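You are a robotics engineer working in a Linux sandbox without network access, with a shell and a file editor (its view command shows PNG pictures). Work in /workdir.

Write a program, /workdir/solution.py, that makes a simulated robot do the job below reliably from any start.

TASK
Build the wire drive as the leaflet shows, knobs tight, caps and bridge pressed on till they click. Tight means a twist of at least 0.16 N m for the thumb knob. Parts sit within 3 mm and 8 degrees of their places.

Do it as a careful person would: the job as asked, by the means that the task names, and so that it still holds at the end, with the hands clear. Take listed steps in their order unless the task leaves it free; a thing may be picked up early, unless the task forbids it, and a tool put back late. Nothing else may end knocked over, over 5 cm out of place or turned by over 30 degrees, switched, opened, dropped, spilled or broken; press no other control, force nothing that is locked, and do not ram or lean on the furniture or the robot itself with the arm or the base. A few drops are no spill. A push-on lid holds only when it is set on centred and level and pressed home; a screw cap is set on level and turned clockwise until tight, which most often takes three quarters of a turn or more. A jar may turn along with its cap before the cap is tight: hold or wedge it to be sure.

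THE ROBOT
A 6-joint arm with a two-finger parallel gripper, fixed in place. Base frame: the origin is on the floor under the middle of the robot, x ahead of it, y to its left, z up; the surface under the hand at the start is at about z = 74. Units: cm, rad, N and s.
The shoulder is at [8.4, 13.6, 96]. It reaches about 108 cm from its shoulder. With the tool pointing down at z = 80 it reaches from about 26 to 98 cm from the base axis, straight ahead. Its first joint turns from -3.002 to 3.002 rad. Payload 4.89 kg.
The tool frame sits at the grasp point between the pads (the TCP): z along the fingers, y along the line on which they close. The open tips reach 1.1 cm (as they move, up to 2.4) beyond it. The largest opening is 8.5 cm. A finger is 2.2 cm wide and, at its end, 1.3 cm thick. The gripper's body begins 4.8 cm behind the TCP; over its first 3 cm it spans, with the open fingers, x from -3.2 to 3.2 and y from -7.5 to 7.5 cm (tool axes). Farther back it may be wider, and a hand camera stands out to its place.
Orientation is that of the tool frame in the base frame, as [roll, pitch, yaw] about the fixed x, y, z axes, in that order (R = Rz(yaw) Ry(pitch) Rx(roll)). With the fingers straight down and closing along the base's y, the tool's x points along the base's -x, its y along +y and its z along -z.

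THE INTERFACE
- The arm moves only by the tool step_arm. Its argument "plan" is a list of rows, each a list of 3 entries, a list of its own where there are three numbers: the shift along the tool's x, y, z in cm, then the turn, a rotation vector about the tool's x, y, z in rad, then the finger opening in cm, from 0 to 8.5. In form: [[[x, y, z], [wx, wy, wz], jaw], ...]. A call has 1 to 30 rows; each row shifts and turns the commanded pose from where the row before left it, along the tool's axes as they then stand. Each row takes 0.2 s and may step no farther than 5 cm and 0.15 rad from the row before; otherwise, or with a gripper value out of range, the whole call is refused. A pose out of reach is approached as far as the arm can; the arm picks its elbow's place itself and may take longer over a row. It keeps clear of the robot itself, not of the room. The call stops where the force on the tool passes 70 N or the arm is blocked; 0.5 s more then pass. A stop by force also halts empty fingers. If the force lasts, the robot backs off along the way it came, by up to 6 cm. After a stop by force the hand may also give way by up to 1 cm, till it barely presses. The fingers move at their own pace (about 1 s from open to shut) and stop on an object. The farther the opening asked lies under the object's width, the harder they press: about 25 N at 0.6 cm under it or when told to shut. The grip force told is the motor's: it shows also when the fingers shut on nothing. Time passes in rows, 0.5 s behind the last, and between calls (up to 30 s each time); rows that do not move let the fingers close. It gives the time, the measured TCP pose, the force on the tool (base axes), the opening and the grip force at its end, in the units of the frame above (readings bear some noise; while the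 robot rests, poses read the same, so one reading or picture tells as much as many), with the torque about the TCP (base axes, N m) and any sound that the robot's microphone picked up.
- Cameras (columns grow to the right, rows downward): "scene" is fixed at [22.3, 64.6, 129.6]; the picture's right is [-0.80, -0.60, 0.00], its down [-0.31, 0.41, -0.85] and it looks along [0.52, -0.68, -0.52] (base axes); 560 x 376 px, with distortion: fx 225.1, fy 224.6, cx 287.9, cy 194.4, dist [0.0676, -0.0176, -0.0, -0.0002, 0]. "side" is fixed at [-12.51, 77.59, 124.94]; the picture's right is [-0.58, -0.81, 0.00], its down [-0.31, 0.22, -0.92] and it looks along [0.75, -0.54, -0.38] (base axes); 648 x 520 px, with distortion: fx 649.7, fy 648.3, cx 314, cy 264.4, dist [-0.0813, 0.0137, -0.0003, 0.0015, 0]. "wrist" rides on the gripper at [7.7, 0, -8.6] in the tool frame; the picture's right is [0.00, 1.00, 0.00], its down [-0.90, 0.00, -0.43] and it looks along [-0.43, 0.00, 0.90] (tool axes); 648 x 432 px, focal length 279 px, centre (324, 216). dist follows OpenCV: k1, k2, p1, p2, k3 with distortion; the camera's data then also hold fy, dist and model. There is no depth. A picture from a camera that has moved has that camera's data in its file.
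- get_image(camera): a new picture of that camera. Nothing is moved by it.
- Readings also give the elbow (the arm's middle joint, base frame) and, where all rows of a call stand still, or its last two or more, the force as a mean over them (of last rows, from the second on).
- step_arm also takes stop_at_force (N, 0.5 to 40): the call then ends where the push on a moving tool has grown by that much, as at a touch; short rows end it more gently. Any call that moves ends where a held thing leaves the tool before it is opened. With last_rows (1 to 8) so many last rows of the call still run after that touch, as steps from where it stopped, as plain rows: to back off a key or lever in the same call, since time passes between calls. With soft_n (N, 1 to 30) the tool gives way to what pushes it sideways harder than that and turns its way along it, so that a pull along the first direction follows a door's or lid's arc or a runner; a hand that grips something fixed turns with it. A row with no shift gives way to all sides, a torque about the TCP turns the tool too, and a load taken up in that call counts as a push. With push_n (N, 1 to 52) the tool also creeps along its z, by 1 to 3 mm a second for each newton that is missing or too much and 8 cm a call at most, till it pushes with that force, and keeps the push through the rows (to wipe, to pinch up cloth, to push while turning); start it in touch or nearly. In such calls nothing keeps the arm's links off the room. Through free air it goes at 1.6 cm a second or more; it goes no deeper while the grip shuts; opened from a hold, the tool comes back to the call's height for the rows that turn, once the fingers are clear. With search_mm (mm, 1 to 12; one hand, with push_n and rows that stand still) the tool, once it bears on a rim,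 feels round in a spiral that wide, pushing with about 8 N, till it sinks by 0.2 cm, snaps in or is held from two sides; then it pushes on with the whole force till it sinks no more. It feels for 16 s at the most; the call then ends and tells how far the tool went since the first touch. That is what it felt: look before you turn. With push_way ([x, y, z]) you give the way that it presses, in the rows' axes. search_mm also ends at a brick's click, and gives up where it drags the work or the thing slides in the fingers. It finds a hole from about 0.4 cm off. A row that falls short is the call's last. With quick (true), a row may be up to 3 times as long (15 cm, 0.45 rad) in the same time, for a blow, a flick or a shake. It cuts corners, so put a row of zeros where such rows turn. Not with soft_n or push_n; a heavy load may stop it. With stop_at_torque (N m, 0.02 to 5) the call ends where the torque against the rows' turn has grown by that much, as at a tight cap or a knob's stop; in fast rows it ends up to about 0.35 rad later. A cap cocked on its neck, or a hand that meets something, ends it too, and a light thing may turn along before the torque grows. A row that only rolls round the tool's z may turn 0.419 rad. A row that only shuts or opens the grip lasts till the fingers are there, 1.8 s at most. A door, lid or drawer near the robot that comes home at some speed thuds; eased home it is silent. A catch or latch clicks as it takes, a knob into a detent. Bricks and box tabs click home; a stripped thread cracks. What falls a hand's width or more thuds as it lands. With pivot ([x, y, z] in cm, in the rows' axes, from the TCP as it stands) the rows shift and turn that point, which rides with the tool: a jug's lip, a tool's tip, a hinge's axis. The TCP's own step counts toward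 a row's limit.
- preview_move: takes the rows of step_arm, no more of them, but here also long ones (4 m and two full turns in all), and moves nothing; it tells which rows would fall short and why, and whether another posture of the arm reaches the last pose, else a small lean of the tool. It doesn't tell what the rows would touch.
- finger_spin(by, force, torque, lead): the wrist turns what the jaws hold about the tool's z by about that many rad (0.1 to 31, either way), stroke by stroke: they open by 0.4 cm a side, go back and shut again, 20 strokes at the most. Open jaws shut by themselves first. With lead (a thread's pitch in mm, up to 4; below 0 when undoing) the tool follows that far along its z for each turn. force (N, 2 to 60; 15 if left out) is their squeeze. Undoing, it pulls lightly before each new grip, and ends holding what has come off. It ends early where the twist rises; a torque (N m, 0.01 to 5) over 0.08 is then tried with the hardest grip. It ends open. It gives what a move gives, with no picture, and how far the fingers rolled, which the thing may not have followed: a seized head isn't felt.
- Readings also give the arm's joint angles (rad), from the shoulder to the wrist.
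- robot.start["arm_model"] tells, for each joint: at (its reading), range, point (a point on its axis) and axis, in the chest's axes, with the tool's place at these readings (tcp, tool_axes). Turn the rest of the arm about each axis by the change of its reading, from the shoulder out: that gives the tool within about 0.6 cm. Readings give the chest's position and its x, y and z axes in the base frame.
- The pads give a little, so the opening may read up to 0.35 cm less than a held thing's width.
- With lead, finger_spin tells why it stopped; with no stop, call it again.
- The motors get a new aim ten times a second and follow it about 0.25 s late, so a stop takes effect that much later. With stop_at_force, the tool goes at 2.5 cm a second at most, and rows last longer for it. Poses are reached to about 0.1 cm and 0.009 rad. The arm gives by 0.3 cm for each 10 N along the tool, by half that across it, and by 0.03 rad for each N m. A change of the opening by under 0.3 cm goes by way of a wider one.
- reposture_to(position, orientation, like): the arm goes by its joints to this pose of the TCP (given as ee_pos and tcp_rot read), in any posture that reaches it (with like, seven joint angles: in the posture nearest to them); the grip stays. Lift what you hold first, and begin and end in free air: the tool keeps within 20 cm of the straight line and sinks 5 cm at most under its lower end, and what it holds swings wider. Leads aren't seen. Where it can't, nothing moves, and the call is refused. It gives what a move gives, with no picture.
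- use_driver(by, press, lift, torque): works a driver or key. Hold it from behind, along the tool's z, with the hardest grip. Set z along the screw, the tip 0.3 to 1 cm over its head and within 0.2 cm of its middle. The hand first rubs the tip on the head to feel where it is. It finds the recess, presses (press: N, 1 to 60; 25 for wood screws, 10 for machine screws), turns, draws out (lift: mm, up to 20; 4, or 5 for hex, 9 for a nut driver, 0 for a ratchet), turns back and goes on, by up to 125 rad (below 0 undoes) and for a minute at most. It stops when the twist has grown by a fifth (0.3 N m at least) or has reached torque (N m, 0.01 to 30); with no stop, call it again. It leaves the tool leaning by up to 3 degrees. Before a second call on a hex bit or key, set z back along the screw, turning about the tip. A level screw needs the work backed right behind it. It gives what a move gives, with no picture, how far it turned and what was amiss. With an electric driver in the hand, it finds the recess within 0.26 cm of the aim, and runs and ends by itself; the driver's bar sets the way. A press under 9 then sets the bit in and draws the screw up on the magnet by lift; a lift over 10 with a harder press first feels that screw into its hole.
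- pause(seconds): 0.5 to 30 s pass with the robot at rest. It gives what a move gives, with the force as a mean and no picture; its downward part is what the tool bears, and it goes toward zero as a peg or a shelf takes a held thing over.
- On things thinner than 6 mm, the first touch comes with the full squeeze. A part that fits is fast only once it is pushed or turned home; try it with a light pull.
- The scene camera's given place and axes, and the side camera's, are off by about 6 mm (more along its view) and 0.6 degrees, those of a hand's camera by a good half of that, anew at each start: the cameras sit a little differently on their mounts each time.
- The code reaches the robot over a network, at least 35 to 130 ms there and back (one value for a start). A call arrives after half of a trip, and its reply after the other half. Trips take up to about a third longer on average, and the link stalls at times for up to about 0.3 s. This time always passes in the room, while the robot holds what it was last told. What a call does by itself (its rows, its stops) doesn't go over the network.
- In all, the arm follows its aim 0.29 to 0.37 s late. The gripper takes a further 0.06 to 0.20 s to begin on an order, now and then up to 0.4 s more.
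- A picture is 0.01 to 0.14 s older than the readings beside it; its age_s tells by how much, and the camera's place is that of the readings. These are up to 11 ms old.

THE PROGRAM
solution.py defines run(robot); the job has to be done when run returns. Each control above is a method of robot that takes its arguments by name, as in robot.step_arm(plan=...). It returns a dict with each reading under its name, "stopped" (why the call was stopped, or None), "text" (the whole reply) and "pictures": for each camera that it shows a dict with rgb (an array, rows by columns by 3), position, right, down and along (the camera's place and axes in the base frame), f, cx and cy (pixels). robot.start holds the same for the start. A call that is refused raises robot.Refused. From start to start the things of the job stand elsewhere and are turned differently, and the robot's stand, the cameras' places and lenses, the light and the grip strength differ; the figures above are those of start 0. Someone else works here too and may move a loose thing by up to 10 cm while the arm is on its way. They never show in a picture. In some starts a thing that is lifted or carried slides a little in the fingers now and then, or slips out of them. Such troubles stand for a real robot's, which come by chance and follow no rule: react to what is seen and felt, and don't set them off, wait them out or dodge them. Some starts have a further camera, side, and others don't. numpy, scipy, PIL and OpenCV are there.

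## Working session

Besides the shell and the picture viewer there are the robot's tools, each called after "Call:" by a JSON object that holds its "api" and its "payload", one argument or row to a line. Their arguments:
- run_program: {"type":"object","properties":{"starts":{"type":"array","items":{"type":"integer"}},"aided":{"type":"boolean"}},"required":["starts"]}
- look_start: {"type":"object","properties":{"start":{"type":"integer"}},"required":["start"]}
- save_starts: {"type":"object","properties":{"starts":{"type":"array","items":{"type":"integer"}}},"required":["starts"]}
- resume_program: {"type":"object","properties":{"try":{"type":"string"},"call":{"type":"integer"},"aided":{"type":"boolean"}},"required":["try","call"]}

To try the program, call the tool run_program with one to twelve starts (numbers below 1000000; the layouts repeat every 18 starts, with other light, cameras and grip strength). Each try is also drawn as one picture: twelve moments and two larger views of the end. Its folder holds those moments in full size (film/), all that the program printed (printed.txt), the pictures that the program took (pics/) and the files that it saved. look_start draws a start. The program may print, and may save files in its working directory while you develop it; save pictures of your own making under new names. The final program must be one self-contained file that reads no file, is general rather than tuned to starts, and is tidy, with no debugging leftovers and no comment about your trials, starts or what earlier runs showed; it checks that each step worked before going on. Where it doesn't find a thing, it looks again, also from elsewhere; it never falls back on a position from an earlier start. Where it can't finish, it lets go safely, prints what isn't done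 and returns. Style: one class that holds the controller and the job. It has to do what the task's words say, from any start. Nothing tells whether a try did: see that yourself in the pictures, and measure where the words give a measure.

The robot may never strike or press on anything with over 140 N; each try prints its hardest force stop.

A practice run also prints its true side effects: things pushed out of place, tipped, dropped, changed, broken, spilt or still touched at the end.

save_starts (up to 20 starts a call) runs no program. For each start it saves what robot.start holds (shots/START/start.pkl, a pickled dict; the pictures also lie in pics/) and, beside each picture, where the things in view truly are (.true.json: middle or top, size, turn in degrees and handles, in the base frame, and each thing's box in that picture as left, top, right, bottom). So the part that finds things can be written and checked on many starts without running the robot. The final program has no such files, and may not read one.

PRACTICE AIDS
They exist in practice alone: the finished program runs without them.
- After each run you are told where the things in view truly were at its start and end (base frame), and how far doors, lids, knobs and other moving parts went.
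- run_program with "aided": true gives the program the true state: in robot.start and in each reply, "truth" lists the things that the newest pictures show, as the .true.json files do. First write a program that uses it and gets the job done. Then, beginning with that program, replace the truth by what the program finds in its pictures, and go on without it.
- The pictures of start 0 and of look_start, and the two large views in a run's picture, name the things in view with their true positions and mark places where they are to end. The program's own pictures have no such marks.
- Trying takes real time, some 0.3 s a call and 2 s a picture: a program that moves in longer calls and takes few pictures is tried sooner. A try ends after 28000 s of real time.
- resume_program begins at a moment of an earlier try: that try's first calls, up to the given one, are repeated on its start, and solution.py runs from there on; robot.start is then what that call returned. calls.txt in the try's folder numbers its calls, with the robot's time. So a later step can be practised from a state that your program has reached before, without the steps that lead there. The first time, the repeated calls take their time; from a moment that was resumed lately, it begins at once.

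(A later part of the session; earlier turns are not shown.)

View /tmp/s217b.png

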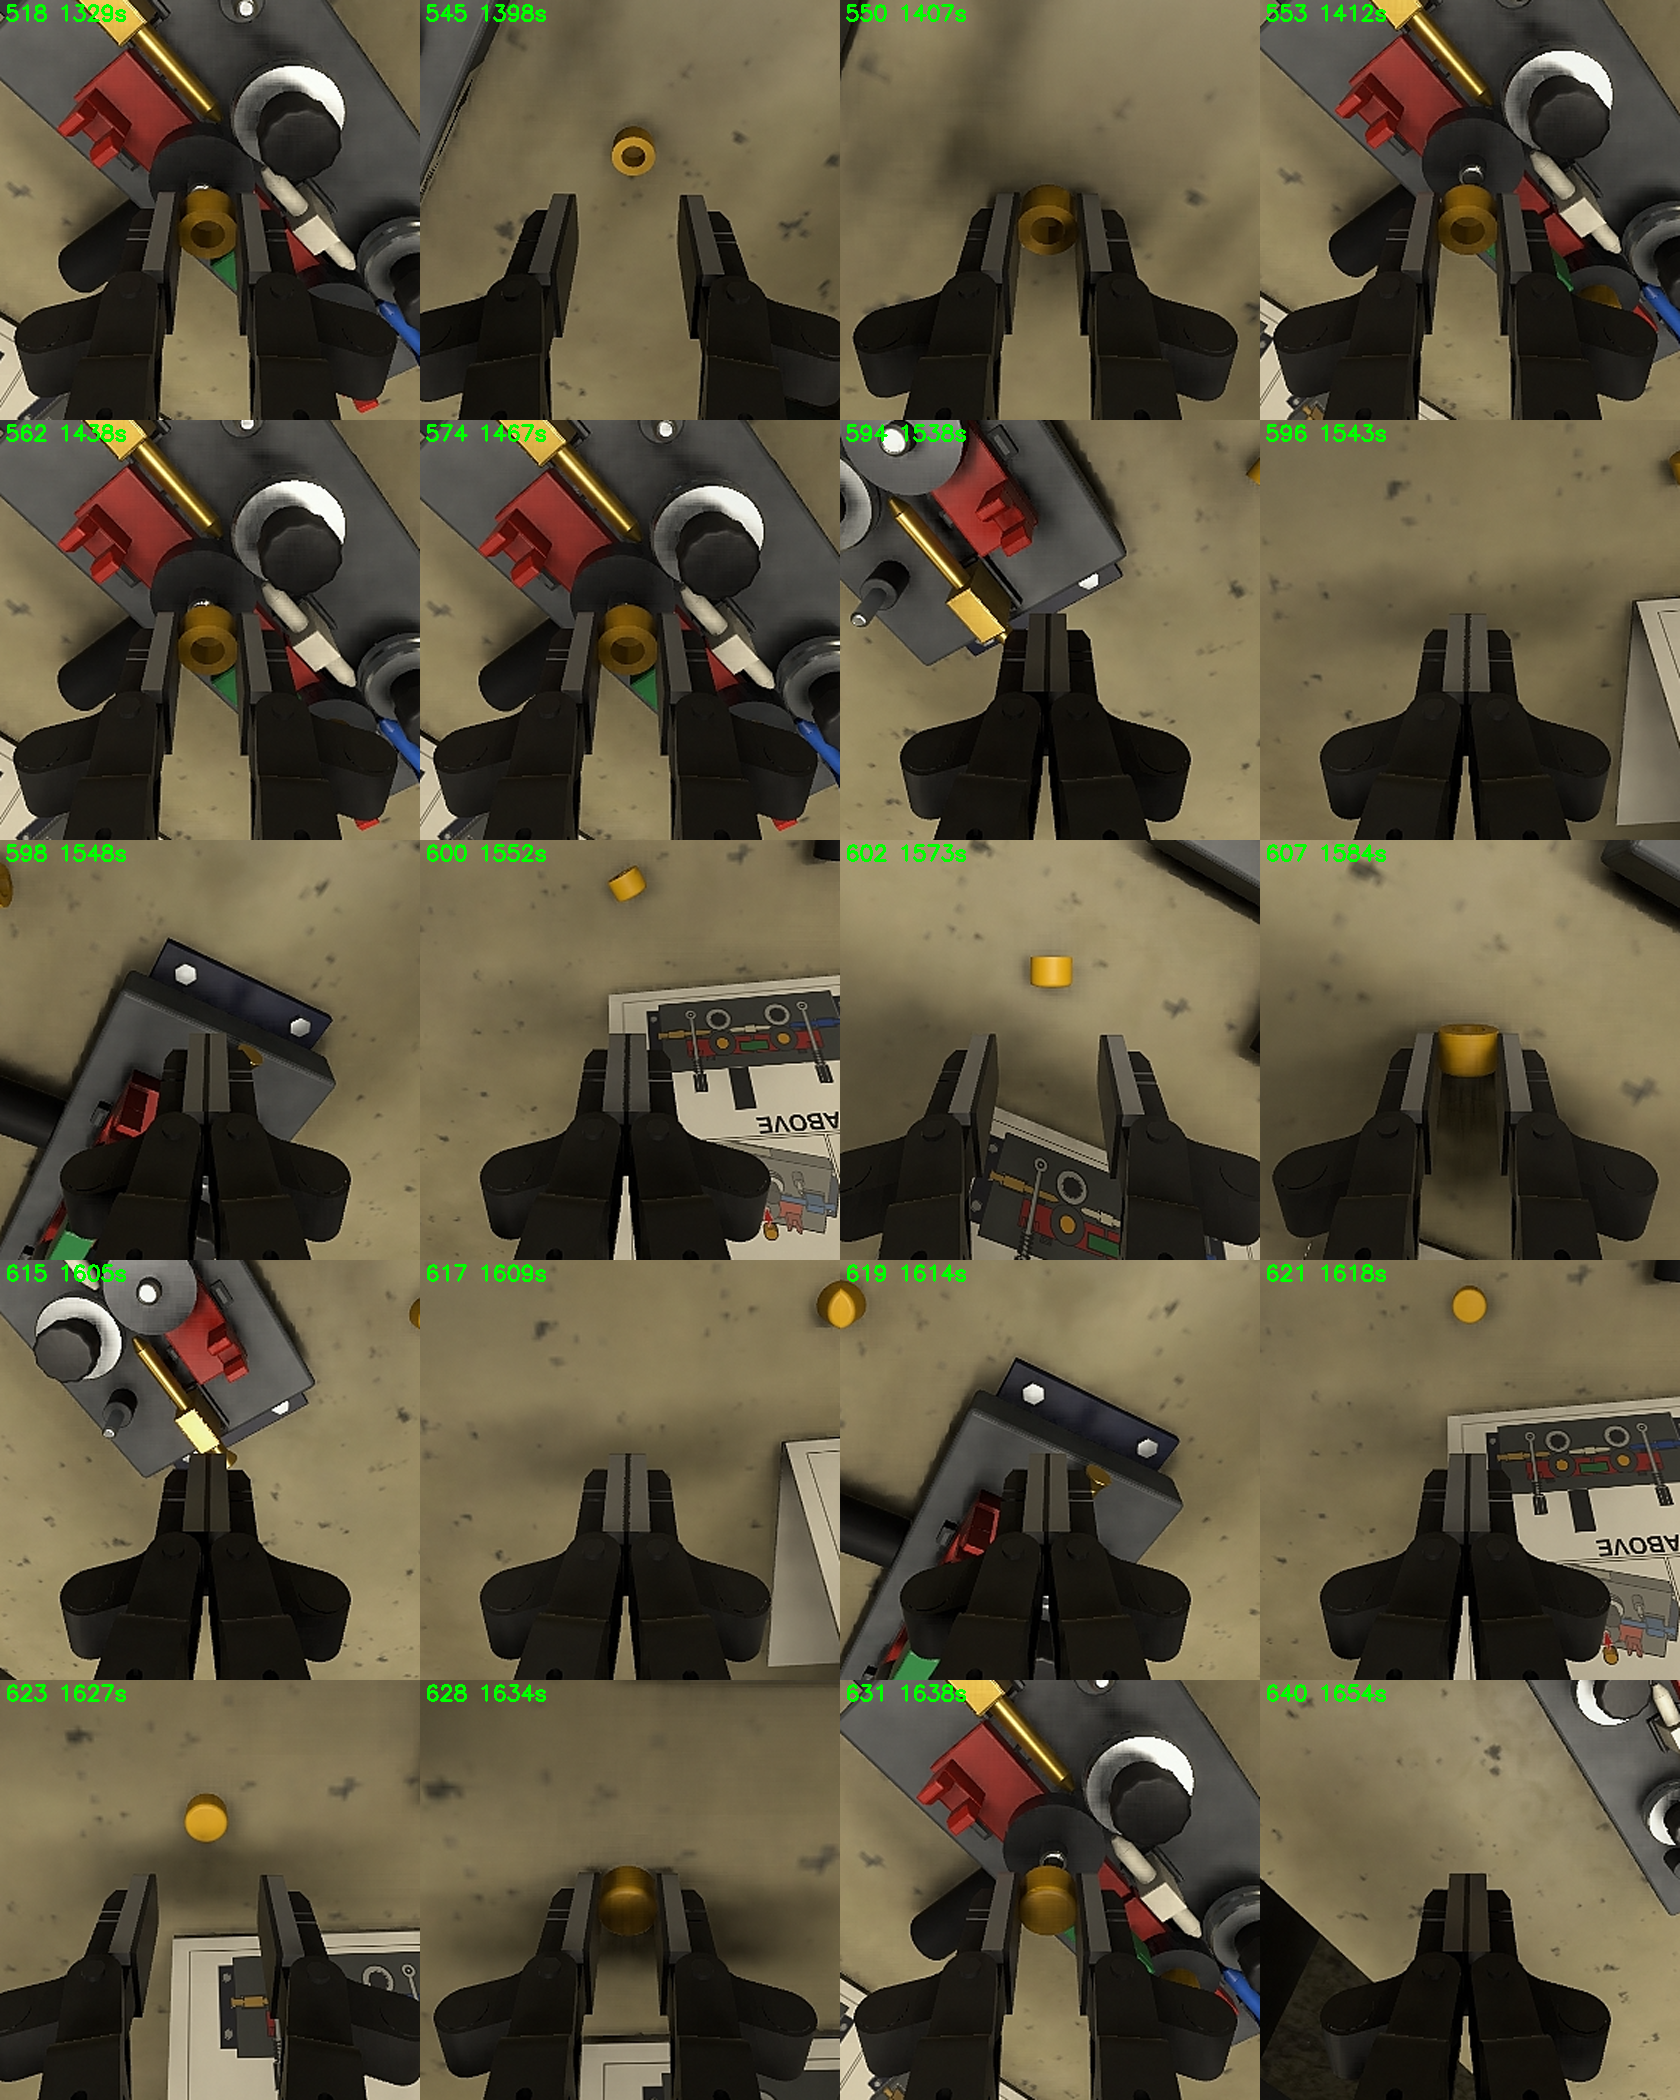

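```bash
cd /workdir && sed -n 1,360p solution.py
```

```text
"""Builds the four-roll wire drive in the order of its leaflet.

Everything is found with the hand camera by fitting solid models to the edges in its pictures.
Lengths are in cm and poses are 4 x 4 matrices. The housing's frame has its origin in the middle
pocket, x along the wire, y toward the motor and z up. A part's frame has its origin at the foot
of the hole or block by which it is mounted.
"""
from functools import lru_cache
from itertools import islice, product

import cv2
import numpy as np
from scipy.spatial import ConvexHull, KDTree
from scipy.spatial.transform import Rotation

PI = np.pi


class Record:
    """Named fields."""

    def __init__(self, **fields):
        vars(self).update(fields)


# ---------------------------------------------------------------- poses

def pose(place=(0, 0, 0), turn=(0, 0, 0)):
    """The pose at a place, turned by a rotation vector or by a yaw."""
    out = np.eye(4)
    out[:3, :3] = cv2.Rodrigues(np.array((0, 0, turn) if np.isscalar(turn) else turn, float))[0]
    out[:3, 3] = place
    return out


def inverse(frame):
    out = np.eye(4)
    out[:3, :3] = frame[:3, :3].T
    out[:3, 3] = -frame[:3, :3].T @ frame[:3, 3]
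    return out


def apply(frame, points):
    return np.asarray(points, float) @ frame[:3, :3].T + frame[:3, 3]


def shifted(frame, by):
    out = frame.copy()
    out[:3, 3] += by
    return out


def raised(frame, by):
    return shifted(frame, (0, 0, by))


def backed(hand, by):
    """The tool drawn back along its fingers."""
    return hand @ pose((0, 0, -by))


def rotvec(frame):
    return Rotation.from_matrix(frame[:3, :3]).as_rotvec()


def yaw_of(frame):
    return np.arctan2(frame[1, 0], frame[0, 0])


def wrap(angle, period=2 * PI):
    return (angle + period / 2) % period - period / 2


def unit(vectors):
    return vectors / np.maximum(np.linalg.norm(vectors, axis=-1, keepdims=True), 1e-9)


DOWN = pose(turn=(0, PI, 0))


def hand_pose(place, yaw, lean=(0, 0)):
    """The tool pointing down, turned by yaw and then leaned about the base's x and y."""
    return pose(place, (lean[0], lean[1], 0)) @ pose(turn=float(yaw)) @ DOWN


def yaw_and_lean(hand):
    """The reverse of hand_pose."""
    across = np.cross((0, 0, -1), hand[:3, 2])
    lean = unit(across) * np.arctan2(np.linalg.norm(across), -hand[2, 2])
    return yaw_of(pose(turn=-lean) @ hand @ DOWN), lean[:2]


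# ---------------------------------------------------------------- solid models

def block(xs, ys, zs):
    return np.array([(x, y, z) for x in xs for y in ys for z in zs], float)


def ring(radius, z, at=(0, 0), sides=32, phase=0.0):
    angles = phase + np.arange(sides) * 2 * PI / sides
    return np.c_[at[0] + radius * np.cos(angles), at[1] + radius * np.sin(angles), np.full(sides, z)]


def post(profile, at=(0, 0), sides=32, phase=0.0):
    """An upright turned solid; profile lists (z, radius)."""
    return np.vstack([ring(radius, z, at, sides, phase) for z, radius in profile])


def rod(profile, height, sides=24, phase=0.0):
    """A turned solid along x; profile lists (x, radius)."""
    return post(profile, (0, height), sides, phase)[:, [2, 0, 1]]


def edge_samples(start, end, spacing):
    count = max(1, round(np.linalg.norm(end - start) / spacing))
    return start + np.outer((np.arange(count) + 0.5) / count, end - start)


def model(solids, holes=(), spacing=0.2):
    """Convex solids and the rims of holes in their tops and bottoms, with points along all of their edges."""
    rows, planes = [], []
    for index, corners in enumerate(solids):
        hull = ConvexHull(corners)
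        planes.append(np.unique(hull.equations.round(6), axis=0))
        normals = hull.equations[:, :3]
        for face, neighbours in enumerate(hull.neighbors):
            for opposite, other in enumerate(neighbours):
                bend = normals[face] @ normals[other]
                if other > face and bend < 0.9999:
                    start, end = corners[np.delete(hull.simplices[face], opposite)]
                    rows += [(*point, *unit(end - start), *normals[face], *normals[other], bend < 0.8, index)
                             for point in edge_samples(start, end, spacing)]
    for index, rim in enumerate(holes, len(solids)):
        out = (0, 0, 1 if rim[0, 2] > 0.1 else -1)
        for start, end in zip(rim, np.roll(rim, 1, axis=0)):
            rows += [(*point, *unit(end - start), *out, *out, True, index)
                     for point in edge_samples(start, end, spacing)]
    rows = np.array(rows, float)
    return Record(solids=solids, holes=holes, planes=planes, corners=np.vstack(solids), points=rows[:, :3],
                  tangents=rows[:, 3:6], normals=rows[:, 6:12].reshape(-1, 2, 3), crease=rows[:, 12] > 0,
                  owner=rows[:, 13].astype(int), bias=np.zeros(len(rows)))


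def lying(kind, turn):
    """A part turned in some way, with its middle over the origin and its lowest corner at height zero."""
    return shifted(turn, (*-apply(turn, kind.middle)[:2], -apply(turn, kind.corners)[:, 2].min()))


def resting_poses(kind):
    """The poses in which a part can lie on a level bench, upright first."""
    faces = ConvexHull(kind.corners).equations
    heights = -(faces[:, :3] @ kind.middle + faces[:, 3])
    feet = kind.middle + heights[:, None] * faces[:, :3]
    stable = ((feet @ faces[:, :3].T + faces[:, 3]).max(1) < 1e-6) & (heights < 2.3)
    downs = [np.array([0.0, 0, -1])]
    for down in faces[stable][np.argsort(heights[stable]), :3]:
        down = np.array([np.hypot(*down[:2]), 0, down[2]]) if kind.symmetry > 2 else down
        if all(down @ other < 0.8 for other in downs):
            downs.append(down)
    return [lying(kind, pose(turn=Rotation.align_vectors([(0, 0, -1)], [down])[0].as_rotvec())) for down in downs]


def pinch(width, axes, *points):
    """Where a part can be held: across one axis, or from all round in the plane of two."""
    basis = np.eye(3)[["xyz".index(axis) for axis in axes]]
    ways = ring(1, 0, sides=24 if len(axes) == 2 else 2)[:, :len(axes)] @ basis
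    return [Record(point=np.array(point, float), width=width, axis=way, flat=len(axes) == 1)
            for point in points for way in ways]


def kind_of_part(name, colour, symmetry, solids, holes, pinches):
    """A part's model. symmetry tells in how many equal steps it may be turned about its z."""
    kind = model(solids, holes)
    kind.name, kind.colour, kind.symmetry, kind.pinches = name, colour, symmetry, pinches
    kind.middle = np.average([corners.mean(0) for corners in solids], 0,
                             [ConvexHull(corners).volume for corners in solids])
    kind.radius = np.linalg.norm(kind.corners - kind.middle, axis=1).max()
    kind.rests = resting_poses(kind)
    return kind


def bore(radius, heights, at=(0, 0), sides=20, phase=0.0):
    return [ring(radius, z, at, sides, phase) for z in heights]


def guide(name, colour, symmetry, half, tubes):
    """A block of some half length with tubes for the wire."""
    return kind_of_part(name, colour, symmetry,
                        [block((-half, half), (-0.6, 0.6), (0, 2.6))] + [rod(tube, 1.6) for tube in tubes], [],
                        pinch(1.2, "y", (0, 0, 1.7), (0, 0, 0.9)) + pinch(2.6, "z", (0, 0, 1.3))
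                        + pinch(2 * half, "x", *block((0,), (-0.3, 0.3), (0.4, 2.3)))
                        + pinch(0.8, "yz", *block((half + 1.4, 3.3 * half), (0,), (1.6,))))


def roll(name, symmetry, radius, holes):
    kind = kind_of_part(name, "grey", symmetry, [post([(0, radius), (1.2, radius)], sides=48)], holes,
                        pinch(2 * radius, "xy", (0, 0, 0.6), (0, 0, 0.95)) + pinch(1.2, "z", *ring(1.4, 0.6, sides=8)))
    kind.rests = [rest for rest in kind.rests if rest[2, 2] > -0.5]
    return kind


def red_arm(name, side):
    """A plate with a pivot hole, a steel pin for the pressure roll and a fork for the tensioner."""
    def prong(inner, outer):
        return np.vstack([block((inner, outer), (0.05, 1.03), (2.23, 3.0)),
                          block((outer, (inner + outer) / 2), (0.05, 1.03), (3.38,))])

    solids = [block((-1.09, 8.49), (-1.69, 1.09), (0, 0.96)),
              post([(0.96, 0.47), (3.03, 0.47), (3.18, 0.32)], (3.2, -0.72), 20),
              block((6.36, 8.24), (0.05, 1.03), (0.96, 2.23)), prong(6.93, 6.36), prong(7.67, 8.24)]
    return kind_of_part(name, "red", 1, [corners * (side, 1, 1) for corners in solids], bore(0.44, (0.96, 0)),
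                        pinch(0.98, "xy", (side * 3.2, -0.72, 2.2)) + pinch(1.9, "x", (side * 7.3, 0.54, 2.2))
                        + pinch(2.8, "y", (side * 4.8, -0.3, 0.5), (side * 1.2, -0.3, 0.5))
                        + pinch(1.0, "z", *block((side * 1.4, side * 5.0), (-1.2, 0.6), (0.48,))))


ROUND = 36
END_TUBES = [(1.2, 0.4), (4.8, 0.4), (5.4, 0.15)], [(-2.2, 0.4), (-1.2, 0.4)], [(-2.8, 0.6), (-2.2, 0.4)]
INLET = guide("inlet guide", "blue", 1, 1.2, END_TUBES)
OUTLET = guide("outlet guide", "yellow", 1, 1.2, END_TUBES)
MIDDLE = guide("middle guide", "grey", 2, 0.8,
               [[(side * 0.8, 0.4), (side * 2.6, 0.4), (side * 3.2, 0.15)] for side in (-1, 1)])
DRIVE_ROLL = roll("drive roll", 6, 1.97, bore(0.83, (1.2, 0), sides=6, phase=PI / 6))
PRESSURE_ROLL = roll("pressure roll", ROUND, 1.98, bore(0.52, (1.2, 0)))
KNOB = kind_of_part("thumb knob", "grey", ROUND, [post([(0, 1.05), (1.0, 1.05)]), post([(1.0, 1.23), (2.04, 1.23)])],
                    bore(0.4, (0,)), pinch(2.48, "xy", (0, 0, 1.5), (0, 0, 1.15))
                    + pinch(2.04, "z", (0, 0, 1.02), *ring(0.7, 1.02, sides=8)))
LEFT_ARM = red_arm("left red arm", -1)
RIGHT_ARM = red_arm("right red arm", 1)
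BRIDGE = kind_of_part("green bridge", "green", 2, [block((-2.09, 2.09), (-0.79, 0.79), (0, 1.66))],
                      bore(0.44, (0,), (-1.3, 0)) + bore(0.44, (0,), (1.3, 0)),
                      pinch(4.2, "x", (0, 0, 0.83)) + pinch(1.6, "y", *block((-1.6, 0, 1.6), (0,), (0.83,)))
                      + pinch(1.7, "z", *block((-1.6, 0, 1.6), (0,), (0.83,))))
CAP = kind_of_part("yellow cap", "yellow", ROUND, [post([(0, 0.94), (1.15, 0.94), (1.29, 0.8)])], bore(0.52, (0,)),
                   pinch(1.88, "xy", (0, 0, 0.65), (0, 0, 1.0))
                   + pinch(1.3, "z", (0, 0, 0.65), *ring(0.65, 0.65, sides=8)))
TENSIONER = kind_of_part(
    "tensioner", "grey", 1,
    [post([(0, 0.82), (1.39, 0.82)]), rod([(0.75, 0.26), (7.35, 0.26)], 0.89), rod([(7.35, 0.7), (7.5, 0.7)], 0.89),
     rod([(7.5, 0.28), (9.8, 0.28)], 0.89), rod([(9.8, 0.96), (12.38, 0.96)], 0.89, 8, PI / 8)], bore(0.4, (1.39, 0)),
    pinch(1.66, "xy", (0, 0, 0.7)) + pinch(0.55, "yz", (5.5, 0, 0.89)) + pinch(1.8, "y", (11, 0, 0.89))
    + pinch(1.8, "z", (11, 0, 0.89)))
KINDS = [INLET, MIDDLE, OUTLET, DRIVE_ROLL, KNOB, LEFT_ARM, RIGHT_ARM, BRIDGE, PRESSURE_ROLL, CAP, TENSIONER]
GUIDES = [INLET, MIDDLE, OUTLET]
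FLAT_SIDED = [*GUIDES, BRIDGE]
SNAPPING = [BRIDGE, CAP]
RED_ARMS = [LEFT_ARM, RIGHT_ARM]


def pocket(x, half):
    outer = half + 0.25
    return [block((x - outer, x + outer), (side * 0.68, side * 0.91), (0, 0.42)) for side in (-1, 1)] + \
           [block((x + side * half, x + side * outer), (-0.68, 0.68), (0, 0.42)) for side in (-1, 1)]


def housing():
    """The plate with the guides' pockets and, on each side, a drive shaft, a pivot, an anchor and two stops."""
    solids = [block((-13.43, 13.43), (-5.53, 5.88), (-2.55, -0.14))] + pocket(0, 0.86)
    for side in (-1, 1):
        shaft, pivot, anchor = (side * 4.5, -2.11), (side * 1.3, 2.73), (side * 8.6, -3.27)
        solids += pocket(side * 11.22, 1.28) + [
            post([(0, 1.18), (0.98, 1.18)], shaft),
            post([(0.98, 0.79), (1.95, 0.79), (2.15, 0.6)], shaft, 6, PI / 6),
            post([(2.15, 0.29), (2.88, 0.29), (3.0, 0.19)], shaft, 16),
            post([(0, 0.39), (2.85, 0.39), (3.0, 0.25)], pivot, 20),
            post([(0, 0.74), (1.7, 0.74)], anchor, 24),
            post([(1.7, 0.34), (3.45, 0.34), (3.6, 0.21)], anchor, 20),
            block((side * 6.0, side * 7.2), (3.92, 4.52), (0, 0.48)),
            block((side * 7.4, side * 8.2), (0.43, 0.91), (0, 0.33))]
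    return model(solids, spacing=0.25)


HOUSING = housing()
HOUSING_HEIGHT = 3.0
HOUSING_FOOT = model([block((-15.5, 15.5), (-4.6, 4.8), (-3, -2.55)),
                      post([(5.0, 1.4), (12.0, 1.4)], (3.0, -1.5), 16)[:, [0, 2, 1]]], spacing=0.3)
HOUSING_FOOT.points = np.vstack([HOUSING_FOOT.points,
                                 block(np.arange(-13, 13.1, 0.65), np.arange(-5, 5.5, 0.65), (-0.1,))])
LEAFLET_SLOPE = pose(turn=(PI / 3, 0, 0))
LEAFLET = model([apply(LEAFLET_SLOPE, block((-21, 21), (0, 30), (-0.1, 0)))], spacing=0.8)
LEAFLET_STAND = model([np.vstack([LEAFLET.corners, block((-21, 21), (22,), (0,))])], spacing=0.8)
LEAFLET_STAND.points = np.vstack([LEAFLET_STAND.points,
                                  apply(LEAFLET_SLOPE, block(np.arange(-20, 21), np.arange(1, 30), (0,)))])


def seats():
    """Where the parts go, in the leaflet's order.

    entry is how high a part stands when it meets its pin or pocket, and depth how high when the hand has done
    lowering it. It is held by its first pinch with the finger tips at a point, closing at a turn from its y.
    """
    def seat(kind, place, yaw, entry, point, turn, depth=0.0):
        width = kind.pinches[0].width
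        tool = np.add(point, (0, 0, finger_reach(width)))
        return Record(kind=kind, place=pose(place, float(yaw)), entry=entry, depth=depth, width=width, frame=None,
                      tries=0, grips=[hand_pose(tool, turn + flip) for flip in (0, PI)])

    sides = (-1, 1)
    return [seat(INLET, (-11.22, -0.06, 0), 0, 0.42, (0, 0, 1.0), 0),
            seat(MIDDLE, (0, -0.06, 0), 0, 0.42, (0, 0, 1.0), 0),
            seat(OUTLET, (11.22, -0.06, 0), PI, 0.42, (0, 0, 1.0), 0),
            *(seat(DRIVE_ROLL, (side * 4.5, -2.11, 1.0), 0, 2.0, (0, 0, 0.35), 0) for side in sides),
            *(seat(KNOB, (side * 4.5, -2.11, 2.2), 0, 0.8, (0, 0, 0.5), PI / 2, 0.6) for side in sides),
            *(seat(kind, (side * 1.3, 2.73, 0), side * 0.008, 3.0, (side * 3.2, -0.72, 1.35), PI / 2)
              for side, kind in zip(sides, RED_ARMS)),
            seat(BRIDGE, (0, 2.73, 1.8), 0, 1.2, (0, 0, 0.4), PI / 2),
            *(seat(PRESSURE_ROLL, (side * 4.5, 2.02, 1.0), 0, 2.2, (0, 0, 0.35), -side * 0.75, 1.1) for side in sides),
            *(seat(CAP, (side * 4.5, 2.02, 2.25), 0, 0.95, (0, 0, 0.4), -side * 0.7) for side in sides),
            *(seat(TENSIONER, (side * 8.6, -3.27, 1.7), PI / 2, 1.9, (0, 0, 0.4), 0) for side in sides)]


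# ---------------------------------------------------------------- the gripper

CAMERA = np.array([[0, -0.9027, -0.4303, 7.69], [1, 0, 0, 0], [0, -0.4303, 0.9027, -8.56], [0, 0, 0, 1]])


def finger_reach(opening):
    """How far the finger tips stand beyond the TCP."""
    return np.interp(opening, (0, 1.5, 3, 4.5, 6.5, 8.5), (2.42, 2.45, 2.37, 2.2, 1.77, 1.1))


def finger_boxes(opening, margin=0.0):
    """The fingers' pads and knuckles as (x, y, z) ranges in the tool frame."""
    half, tip = opening / 2, finger_reach(opening)
    return [((-x - margin, x + margin), sorted((side * (half + inner), side * (half + outer + margin))),
             (tip - back, tip - front + margin))
            for side in (-1, 1)
            for x, inner, outer, front, back in ((1.1, -margin, 0.75, 0, 3.8), (0.8, 0, 1.3, 0.2, 3.8),
                                                 (2.0, -0.3, 1.6, 3.7, 7.5), (1.4, 0, 3.0, 4.3, 7.5))]


def hand_boxes(opening):
    """The whole gripper with its camera."""
    half = 5.6 + 0.22 * opening
    return finger_boxes(opening) + [((-3.2, 3.2), (-half, half), (-8, -4.8)), ((-4.5, 4.5), (-7.5, 7.5), (-20, -7.8)),
                                    ((0, 10.5), (-3, 3), (-13, -7))]


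@lru_cache(64)
def hand_corners(opening):
    return np.vstack([block(*box) for box in hand_boxes(opening)])


def lowest(hand, opening):
    """The height of the gripper's lowest corner."""
    return (hand_corners(opening) @ hand[2, :3]).min() + hand[2, 3]


def gap_to(boxes, points):
    """The least distance from points to boxes; below zero inside."""
    boxes = np.array(boxes)
    beyond = np.maximum(boxes[:, :, 0] - points[:, None], points[:, None] - boxes[:, :, 1])
    return (np.linalg.norm(beyond.clip(0), axis=2) + beyond.max(2).clip(None, 0)).min(initial=9)


# ---------------------------------------------------------------- fitting models to pictures

def project(view, points):
    local = apply(inverse(view.camera), points)
    return view.centre + view.focal * local[..., :2] / np.maximum(local[..., 2:], 1e-3)
```

```bash
cd /workdir && sed -n 700,1130p solution.py
```

```text
        sight = max(sight, inside.sum() / max(whole, 1))
    return hits / max(size + spill, 1), sight


def distance_to(view, point):
    return np.linalg.norm(point - view.camera[:3, 3])


def middle_of(part):
    return apply(part.frame, part.kind.middle)


def patches(views, bench):
    """Coloured patches of a part's size that no known thing explains; grey, cut-off and distant ones come last."""
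    found = []
    for view in views:
        for colour in {kind.colour for kind in KINDS}:
            mask = ((tint(view, colour) > 0.5) & (view.open > 0)).astype(np.uint8)
            _, labels, stats, middles = cv2.connectedComponentsWithStats(mask)
            for label in 1 + np.flatnonzero(stats[1:, 4] > 25):
                spot = on_level(view, middles[label], bench + 0.8)
                depth, distance = apply(inverse(view.camera), spot)[2], distance_to(view, spot)
                area = stats[label, 4] * (depth / view.focal) ** 2 * depth / distance
                if 0.9 < area < 70 and distance < 70:
                    patch = (labels == label).astype(np.uint8)
                    around = (cv2.dilate(patch, np.ones((int(3 * view.focal / distance),) * 2)) - patch) * view.open > 0
                    if around.any() and tint(view, "bare")[around].mean() > 0.55:
                        cut = (cv2.dilate(patch, np.ones((3, 3))) > view.open).any()
                        found.append(Record(colour=colour, spot=np.r_[spot[:2], bench], view=view,
                                            pixels=np.nonzero(patch), distance=distance, cut=cut))
    return sorted(found, key=lambda patch: (patch.colour == "grey", patch.cut, patch.distance))


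def overhead(view, spot, half, grid):
    """A camera in the same place that looks straight down, with a spot of the bench in its middle."""
    flat = Record(camera=pose(view.camera[:3, 3], (PI, 0, 0)), focal=(view.camera[2, 3] - spot[2]) / grid, centre=0)
    flat.centre = half - project(flat, spot)
    return flat


def guesses(views, kind, rest, spot):
    """The poses near a spot in which a part lying a certain way covers most of its colour, with their merits."""
    grid = 0.2 if kind.radius > 3 else 0.12
    half, reach = int((kind.radius + 2) / grid), int(kind.radius / grid) + 4
    steps = np.arange(-half - reach, half + reach + 1) * grid
    ground = spot + np.stack(np.meshgrid(steps, -steps, [0]), -1)[:, :, 0]
    evidence = [sample((tint(view, kind.colour) + tint(view, "any") - 1) * view.open, project(view, ground))
                for view in views]
    flats = [overhead(view, spot, half, grid) for view in views]
    level = abs(rest[2, 2]) > 0.99
    period = 2 * PI / kind.symmetry if level else 2 * PI
    found = []
    for yaw in np.arange(0, period, min(0.3, 0.6 / kind.radius) if kind.symmetry <= 2 or not level else 7):
        frame = pose(spot, float(yaw)) @ rest
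        merit = sum(cv2.matchTemplate(seen.astype(np.float32), outline(
            flat, kind.solids, frame, np.zeros((2 * half + 1,) * 2, np.float32), 1), cv2.TM_CCORR)
                    for flat, seen in zip(flats, evidence))
        _, best, _, (column, row) = cv2.minMaxLoc(merit)
        found.append((best * grid ** 2, yaw, shifted(frame, ((column - reach) * grid, (reach - row) * grid, 0))))
    found.sort(key=lambda guess: -guess[0])
    turned = [guess for guess in found if abs(wrap(guess[1] - found[0][1], period)) > 1.2]
    return [(merit, kind, frame) for merit, _, frame in found[:1] + turned[:1]]


def settle(views, kind, frame, others, play=0.3):
    """Fits a part that lies on the bench to the edges near its supposed pose."""
    turns = kind.symmetry <= 2 or abs(frame[2, 2]) < 0.99
    spread = (1, 1, 0, 0, 0, 0.1 * turns)
    frame = sweep(views, kind, frame, (play, play, 0, 0, 0, turns * play / kind.radius), others, count=9)
    frame = refine(views, kind, frame, spread, others)
    if kind is TENSIONER:
        frame = max((refine(views, kind, frame @ pose((x, 0, 0)), spread, others) for x in (-1, -0.5, 0, 0.5, 1)),
                    key=lambda fit: agreement(views, kind, fit, others))
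    if kind is DRIVE_ROLL and not turns:
        frame = max((frame @ pose(turn=turn) for turn in np.linspace(-PI / 6, PI / 6, 10, endpoint=False)),
                    key=lambda fit: agreement(views, kind, fit, others, len(kind.solids)))
        frame = refine(views, kind, frame, (1, 1, 0, 0, 0, 0.1), others)
    return frame


def showing(views, point, radius):
    """The three pictures that show a point from nearest and most steeply, and the most of a circle round it."""
    def cost(view):
        share = sample(view.open, project(view, point + ring(radius, 0))[None], cv2.INTER_NEAREST).mean()
        return distance_to(view, point) ** 3 / (view.camera[2, 3] - point[2]) ** 2 / (0.1 + share) ** 2

    views = [view for view in views if sample(view.free, project(view, point)[None, None], cv2.INTER_NEAREST)[0, 0]]
    return sorted(views, key=cost)[:3]


def likeness(views, kind, frame, others):
    """A mark for a supposed part: its colour, its outline and the holes that it should show."""
    match, sight = overlap(views, kind, frame)
    if match < 0.45 or sight < 0.6:
        return 0.0
    holes = [agreement(views, kind, frame, others, len(kind.solids) + index) for index in range(len(kind.holes))]
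    return match + agreement(views, kind, frame, others) + 0.05 * (frame[2, 2] > 0.99) \
        + 0.4 * max(0, max(holes, default=0) - 0.4)


def hole_contrast(views, bridge):
    """How much the places of the bridge's two holes differ from the face between them, if a picture shows them."""
    steps, marks = np.linspace(-0.45, 0.45, 9), [0.0]
    squares = apply(bridge, block((-1.3, 0, 1.3), (0,), (0,))[:, None] + block(steps, steps, (0,)))
    for view in views:
        pixels, facing = project(view, squares), -unit(apply(inverse(bridge), view.camera[:3, 3]))[2]
        if facing > 0.3 and sample(view.free, pixels, cv2.INTER_NEAREST).all():
            light = sample(tones(view.image)[..., 0], pixels)
            marks.append((light[::2] - light[1]).std(1).min())
    return max(marks)


def identify(views, patch, kinds, upset, others):
    """The part that best explains a patch, or None. Parts of the upset kinds may lie any way up."""
    kinds = [kind for kind in kinds if kind.colour == patch.colour]
    views = showing(views, patch.spot + (0, 0, 0.8), 4) or [patch.view]
    found = [guess for kind in kinds for rest in kind.rests[:None if kind in upset else 1]
             for guess in guesses(views, kind, rest, patch.spot)]
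    found = sorted((guess for guess in found if silhouette(patch.view, *guess[1:], 2)[patch.pixels].mean() > 0.3),
                   key=lambda guess: -guess[0])
    parts = []
    for merit, kind, frame in found[:12]:
        if merit > 0 and merit > 0.55 * found[0][0]:
            frame = settle(views, kind, frame, others)
            parts.append(Record(kind=kind, frame=frame, mark=likeness(views, kind, frame, others),
                                distance=distance_to(views[0], patch.spot), examined=False))
    return max((part for part in parts if part.mark > 1.25), key=lambda part: part.mark, default=None)


def find_parts(views, bench, kinds, upset, others):
    """The parts that the pictures show where they are still open to the search."""
    parts, tried = [], []
    for patch in patches(views, bench):
        if patch.view.open[patch.pixels].mean() < 0.5 or any(
                patch.colour == other.colour and np.linalg.norm(patch.spot - other.spot) < 1 for other in tried):
            continue
        tried.append(patch)
        part = identify(views, patch, kinds, upset, others)
        if part:
            parts.append(part)
            rule_out(views, part.kind, part.frame)
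    return parts


# ---------------------------------------------------------------- finding a part that has fallen onto something

def mark_changes(earlier, later, housing):
    """Notes in later pictures how surely each pixel differs from the earlier picture from the same place."""
    corners = apply(housing, block((-12, 12), (-5, 5), (0.5,)))
    cross = cv2.getStructuringElement(cv2.MORPH_CROSS, (3, 3))
    for new in later:
        old = min(earlier, key=lambda view: distance_to(view, new.camera[:3, 3]))
        warp = cv2.getPerspectiveTransform(*(project(view, corners).astype(np.float32) for view in (old, new)))
        before, now = cv2.warpPerspective(tones(old.image), warp, new.free.shape[::-1]), tones(new.image)
        now -= np.median((now - before)[new.free > 0], axis=0)
        change = np.maximum(now - cv2.dilate(before, cross), cv2.erode(before, cross) - now).clip(0)
        change = (np.linalg.norm(change * np.float32((1, 2, 2)), axis=2) - 0.02).clip(0)
        new.changed = change / (change + 0.1)


def changed_to(view, kind):
    """How surely each pixel has changed to the colour of a part."""
    return view.changed * (0.2 + 0.8 * tint(view, kind.colour))


def changed_share(views, kind, frame):
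    """How much of a part's silhouette has changed to its colour."""
    masks = [silhouette(view, kind, frame) * view.free for view in views]
    return sum((changed_to(view, kind) * mask).sum() for view, mask in zip(views, masks)) / (200 + np.sum(masks))


def changed_space(views, kind, housing, corner, size, cell):
    """How surely all pictures show a change in each cell of a box in the housing's frame; -1 where nothing can be."""
    evidence = [changed_to(view, kind) for view in views]
    changed = np.empty(np.rint(size / cell).astype(int), np.float32)
    for index, sheet in enumerate(changed):
        cells = corner + cell * np.dstack([np.full(sheet.shape, index), *np.indices(sheet.shape)])
        total, count = 0, 0.3
        for view, shown in zip(views, evidence):
            pixels = project(view, apply(housing, cells))
            seen = sample(view.free, pixels, cv2.INTER_NEAREST)
            total, count = total + seen * sample(shown, pixels), count + seen
        sheet[:] = (total / count) ** 2
        sheet[(np.abs(cells - (0, 0, -3.2)) < (13.2, 5.4, 3)).all(-1)] = sheet[:, 0] = -1
    return changed


def apart(kind, one, other):
    """How far two poses of a part are from each other."""
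    probes = block((0,), (0,), (0, 1.5)) if kind.symmetry > 2 else kind.corners
    return np.linalg.norm(apply(one, probes) - apply(other, probes), axis=1).max()


def filling_poses(views, kind, housing, spot, reach, cell=0.2):
    """Unlike poses round a spot in which a part best fills what has changed, by random descent."""
    corner = np.r_[apply(inverse(housing), spot)[:2] - reach, -HOUSING_HEIGHT - cell]
    changed = changed_space(views, kind, housing, corner, np.r_[np.multiply(reach, 2), 10 + cell], cell)
    likely = np.argwhere((changed > 0.04) & (corner[2] + cell * np.arange(changed.shape[2]) > -1.6))
    if not len(likely):
        return []
    odds, chance = changed[tuple(likely.T)].astype(float), np.random.default_rng()
    places = corner + cell * chance.choice(likely, 2000, p=odds / odds.sum())
    turns, merits = Rotation.random(len(places), chance).as_matrix(), np.full(len(places), -9.0)
    steel_pin = (kind.owner == 1) & (kind in RED_ARMS)
    probes = chance.permutation(kind.points[~steel_pin])[:80] - kind.middle
    for step in np.geomspace(3, 0.1, 300):
        moved = chance.normal(places, step / 6)
        turned = Rotation.from_rotvec(chance.normal(0, step / kind.radius, places.shape)).as_matrix() @ turns
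        hit = np.rint(((moved - corner)[..., None] + turned @ probes.T) / cell).astype(int)
        tried = changed.take(np.ravel_multi_index(hit.swapaxes(0, 1), changed.shape, "clip")).mean(1)
        better = tried > merits
        places[better], turns[better], merits[better] = moved[better], turned[better], tried[better]
    kept = []
    for index in np.argsort(-merits):
        frame = housing @ pose(places[index], rotvec(turns[index])) @ pose(-kind.middle)
        near = [other for other in kept if np.linalg.norm(apply(other - frame, kind.middle)) < 2]
        if len(near) < 8 and all(apart(kind, frame, other) > 0.6 for other in near):
            kept.append(frame)
        if len(kept) == 30:
            break
    return kept


def fit_freely(views, kind, frame, others):
    """Fits a part that may lie at any slant to the edges near its supposed pose."""
    spread = (1, 1, 1, 0.3, 0.3, 0.3)
    frame = sweep(views, kind, frame, (0.4,) * 3 + (0.4 / kind.radius,) * 3, count=5)
    frame = refine(views, kind, frame, spread, widths=(3, 2, 1.2))
    return refine(views, kind, frame, spread, others, widths=(0.8, 0.6))


def fit_any_way(views, kind, frames, others):
    """The best fit of a part near some poses, or turned over from there; in a tie the upright one."""
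    for _ in range(2):
        best = max((fit_freely(views, kind, frame, others) for frame in frames),
                   key=lambda fit: agreement(views, kind, fit, others) + 0.015 * fit[2, 2])
        frames = turned_over(kind, best)
    return best


def turned_over(kind, frame):
    """A pose, and those in which a part would look much the same."""
    turns = [(0, 0, 0), (0, 0, PI)] + [axis * step * PI / 4 for axis in np.eye(3)[:2] for step in range(1, 8)]
    return [frame @ pose(kind.middle, turn) @ pose(-kind.middle) for turn in turns]


def is_home(seat, frame):
    """Whether a pose is that of a part on its seat."""
    return np.linalg.norm(apply(frame - seat.frame, seat.kind.middle)) < 0.25 and frame[2, 2] > np.cos(0.12)


# ---------------------------------------------------------------- the job

CRUISE = 9.0  # height of travel over the bench
CLOSE = 28.0  # a picture from this near is good enough to grasp by
STAND_OFF = 6.0  # how far short of a part the hand stops to look
KNOB_TWIST = 0.22  # N m
KNOB_RUN = 28.0  # rad; a knob that comes tight sooner may be cocked
ALL_ROUND = (-2.1, 0, 2.1)


class Trouble(Exception):
    """A step that did not work out."""


class WireDriveBuilder:
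    """The arm's controller and the job."""

    def __init__(self, robot):
        self.robot = robot
        self.clicked = False
        self.read(robot.start)
        self.aim = self.hand.copy()
        self.jaw = 8.5
        self.mount = np.eye(4)
        self.bench = 74.0
        self.measure_arm(robot.start)
        self.tone = None
        self.clarity = None
        self.housing = None
        self.leaflet = None
        self.seats = seats()
        self.ground = None
        self.work_views = []
        self.loose = []
        self.mounted = []
        self.upset = []
        self.used_grips = []
        self.held = None
        self.lost_at = None
        self.searches = 0

    # ------------------------------------------------------------ the arm

    def measure_arm(self, start):
        """Takes the link lengths from the arm's model."""
        arm = start["arm_model"]
        points, across = np.array(arm["point"]), np.array(arm["axis"][1])
        along_tool = np.array(arm["axis"][6])
        wrist = points[6] + along_tool * ((points[5] - points[6]) @ along_tool)

        def link(a, b):
            return np.linalg.norm(b - a - across * ((b - a) @ across))

        self.arm = Record(base=points[0] + start["chest position"], offset=(wrist - points[0]) @ across,
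                          plane=(points[4] - points[0]) @ across, upper=link(points[1], points[3]),
                          fore=link(points[3], points[4]), wrist=link(points[4], wrist),
                          hand=np.linalg.norm(arm["tcp"] - wrist))

    def posture(self, hand):
        """The arm's first and last joint, its spare reach and the places of its wrist for a pose of the tool."""
        arm, along = self.arm, hand[:3, 2]
        wrist = hand[:3, 3] - arm.hand * along
        x, y, _ = wrist - arm.base
        swing = np.arctan2(y, x) - np.arcsin(min(1, arm.offset / np.hypot(x, y)))
        across = np.array([-np.sin(swing), np.cos(swing), 0])
        ahead = unit(np.cross(along, across))
        knee = wrist - arm.wrist * ahead
        stretch = np.linalg.norm(knee - arm.offset * across - arm.base)
        roll = np.arctan2(np.cross(-ahead, hand[:3, 0]) @ along, -ahead @ hand[:3, 0])
        return Record(swing=swing, roll=roll, spare=min(arm.upper + arm.fore - stretch, stretch - 14),
                      joints=np.array([wrist + 9 * along, wrist, knee, knee - (arm.offset - arm.plane) * across]))

    def reachable(self, hand, spare=1.0):
        posture = self.posture(hand)
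        return posture.spare > spare and abs(posture.roll) < 2.85

    def read(self, reply):
        self.reply = reply
        self.hand = pose(reply["ee_pos"], Rotation.from_euler("xyz", reply["tcp_rot"]).as_rotvec())
        self.opening = reply["width"]
        self.clicked |= "snap" in reply["text"]
        return reply

    def send(self, rows, **options):
        """Runs rows and keeps track of the commanded pose, which the arm only approaches."""
        for first in range(0, len(rows), 30):
            self.read(self.robot.step_arm(plan=rows[first:first + 30], **options))
            if self.reply["stopped"]:
                break
        for shift, turn, _ in rows:
            self.aim = self.aim @ pose(shift, turn)
        astray = rotvec(self.hand @ inverse(self.aim))
        self.aim = pose(turn=astray * (0.3 if np.linalg.norm(astray) < 0.009 else 1)) @ self.aim
        self.aim[:3, 3] = self.hand[:3, 3]
        if self.held and (self.opening < self.held.width - 0.45 or "left the tool" in (self.reply["stopped"] or "")):
            self.lose(self.held.kind, self.hand[:3, 3], "slipped out of the fingers")
        return self.reply

    def lose(self, kind, place, what):
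        """Notes that a part now lies somewhere near a place, any way up."""
        self.held, self.lost_at = None, place
        self.upset.append(kind)
        raise Trouble(f"the {kind.name} {what}")

    def coordinates(self, hand):
        """Place, yaw and lean, with the yaw unwound to suit the last joint's range."""
        yaw, lean = yaw_and_lean(hand)
        posture = self.posture(hand)
        near = posture.swing - posture.roll
        return np.r_[hand[:3, 3], near + wrap(yaw - near), lean]

    def rows_through(self, goals, stride):
        """The rows of step_arm that lead from the commanded pose through some poses."""
        rows, last, here = [], self.aim, self.coordinates(self.aim)
        for goal in goals:
            there = self.coordinates(goal)
            way = there - here
            count = int(max(np.linalg.norm(way[:3]) / stride, (abs(way[3]) + np.linalg.norm(way[4:])) / 0.14)) + 1
            for step in range(1, count + 1):
                point = here + way * step / count
                hand = hand_pose(point[:3], point[3], point[4:])
                change = inverse(last) @ hand
                rows.append([change[:3, 3].tolist(), rotvec(change).tolist(), self.jaw])
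                last = hand
            here = there
        return rows

    def still(self, count):
        return [[[0, 0, 0], [0, 0, 0], self.jaw]] * count

    def move(self, *goals, jaw=None, stride=4.8, rest=0, **options):
        if jaw is not None:
            self.jaw = float(np.clip(jaw, 0, 8.5))
        return self.send(self.rows_through(goals, stride) + self.still(rest), **options)

    def servo(self, goal, tolerance, tries=5):
        """Corrects the pose until it is within a tolerance sideways."""
        for _ in range(tries):
            off = inverse(goal) @ self.hand
            if np.hypot(*off[:2, 3]) < tolerance and abs(off[2, 3]) < 0.12 and np.linalg.norm(rotvec(off)) < 0.007:
                break
            self.move(goal, stop_at_force=12)

    def picture(self):
        return make_view(self.robot.get_image(camera="wrist")["pictures"]["wrist"], self.mount, self.opening)

    def viewpoint(self, target, distance, yaw, lean=(0, 0), aside=0.0):
        """The pose of the tool that shows a target above the fingers, or aside of that and so at a slant."""
        hand = hand_pose((0, 0, 0), yaw, lean)
        return shifted(hand, np.array(target) - apply(hand @ CAMERA, distance * unit(np.array([aside, -0.24, 1]))))

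    def survey_poses(self, turn):
        """Poses in three arcs round the shoulder from which the camera sees all that is within reach."""
        poses = []
        for radius, lean, bearings in ((46, -0.25, (-0.4, 0.25, 0.9)), (60, 0.0, (0.95, 0.5, 0.05, -0.4)),
                                       (76, 0.2, (-0.45, -0.1, 0.25, 0.6, 0.9))):
            for bearing in np.add(bearings, turn):
                out = np.array([np.cos(bearing), np.sin(bearing)])
                place = np.r_[self.arm.base[:2] + radius * out, self.bench + 33]
                poses.append(hand_pose(place, bearing, lean * out[::-1] * (1, -1)))
        return poses

    # ------------------------------------------------------------ keeping clear

    def fixtures(self):
        """The shapes and poses of the housing, the leaflet and the parts that are mounted."""
        things = [(HOUSING, self.housing), (HOUSING_FOOT, self.housing), (LEAFLET_STAND, self.leaflet)]
        return [thing for thing in things if thing[1] is not None] + [(seat.kind, seat.frame) for seat in self.mounted]

    def things(self, without=None):
        return self.fixtures() + [(part.kind, part.frame) for part in self.loose if part is not without]

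    def obstacles(self, without=None):
        return np.vstack([apply(frame, shape.points) for shape, frame in self.things(without)])

    def clearance(self, hand, opening, points):
        """The least gap between points and the gripper, or between points or the bench and the wrist."""
        local, joints = apply(inverse(hand), points), self.posture(hand).joints
        near = (np.abs(local[:, :2]) < 13).all(1) & (local[:, 2] < 5)
        high = points[points[:, 2] > joints[:, 2].min() - 10]
```

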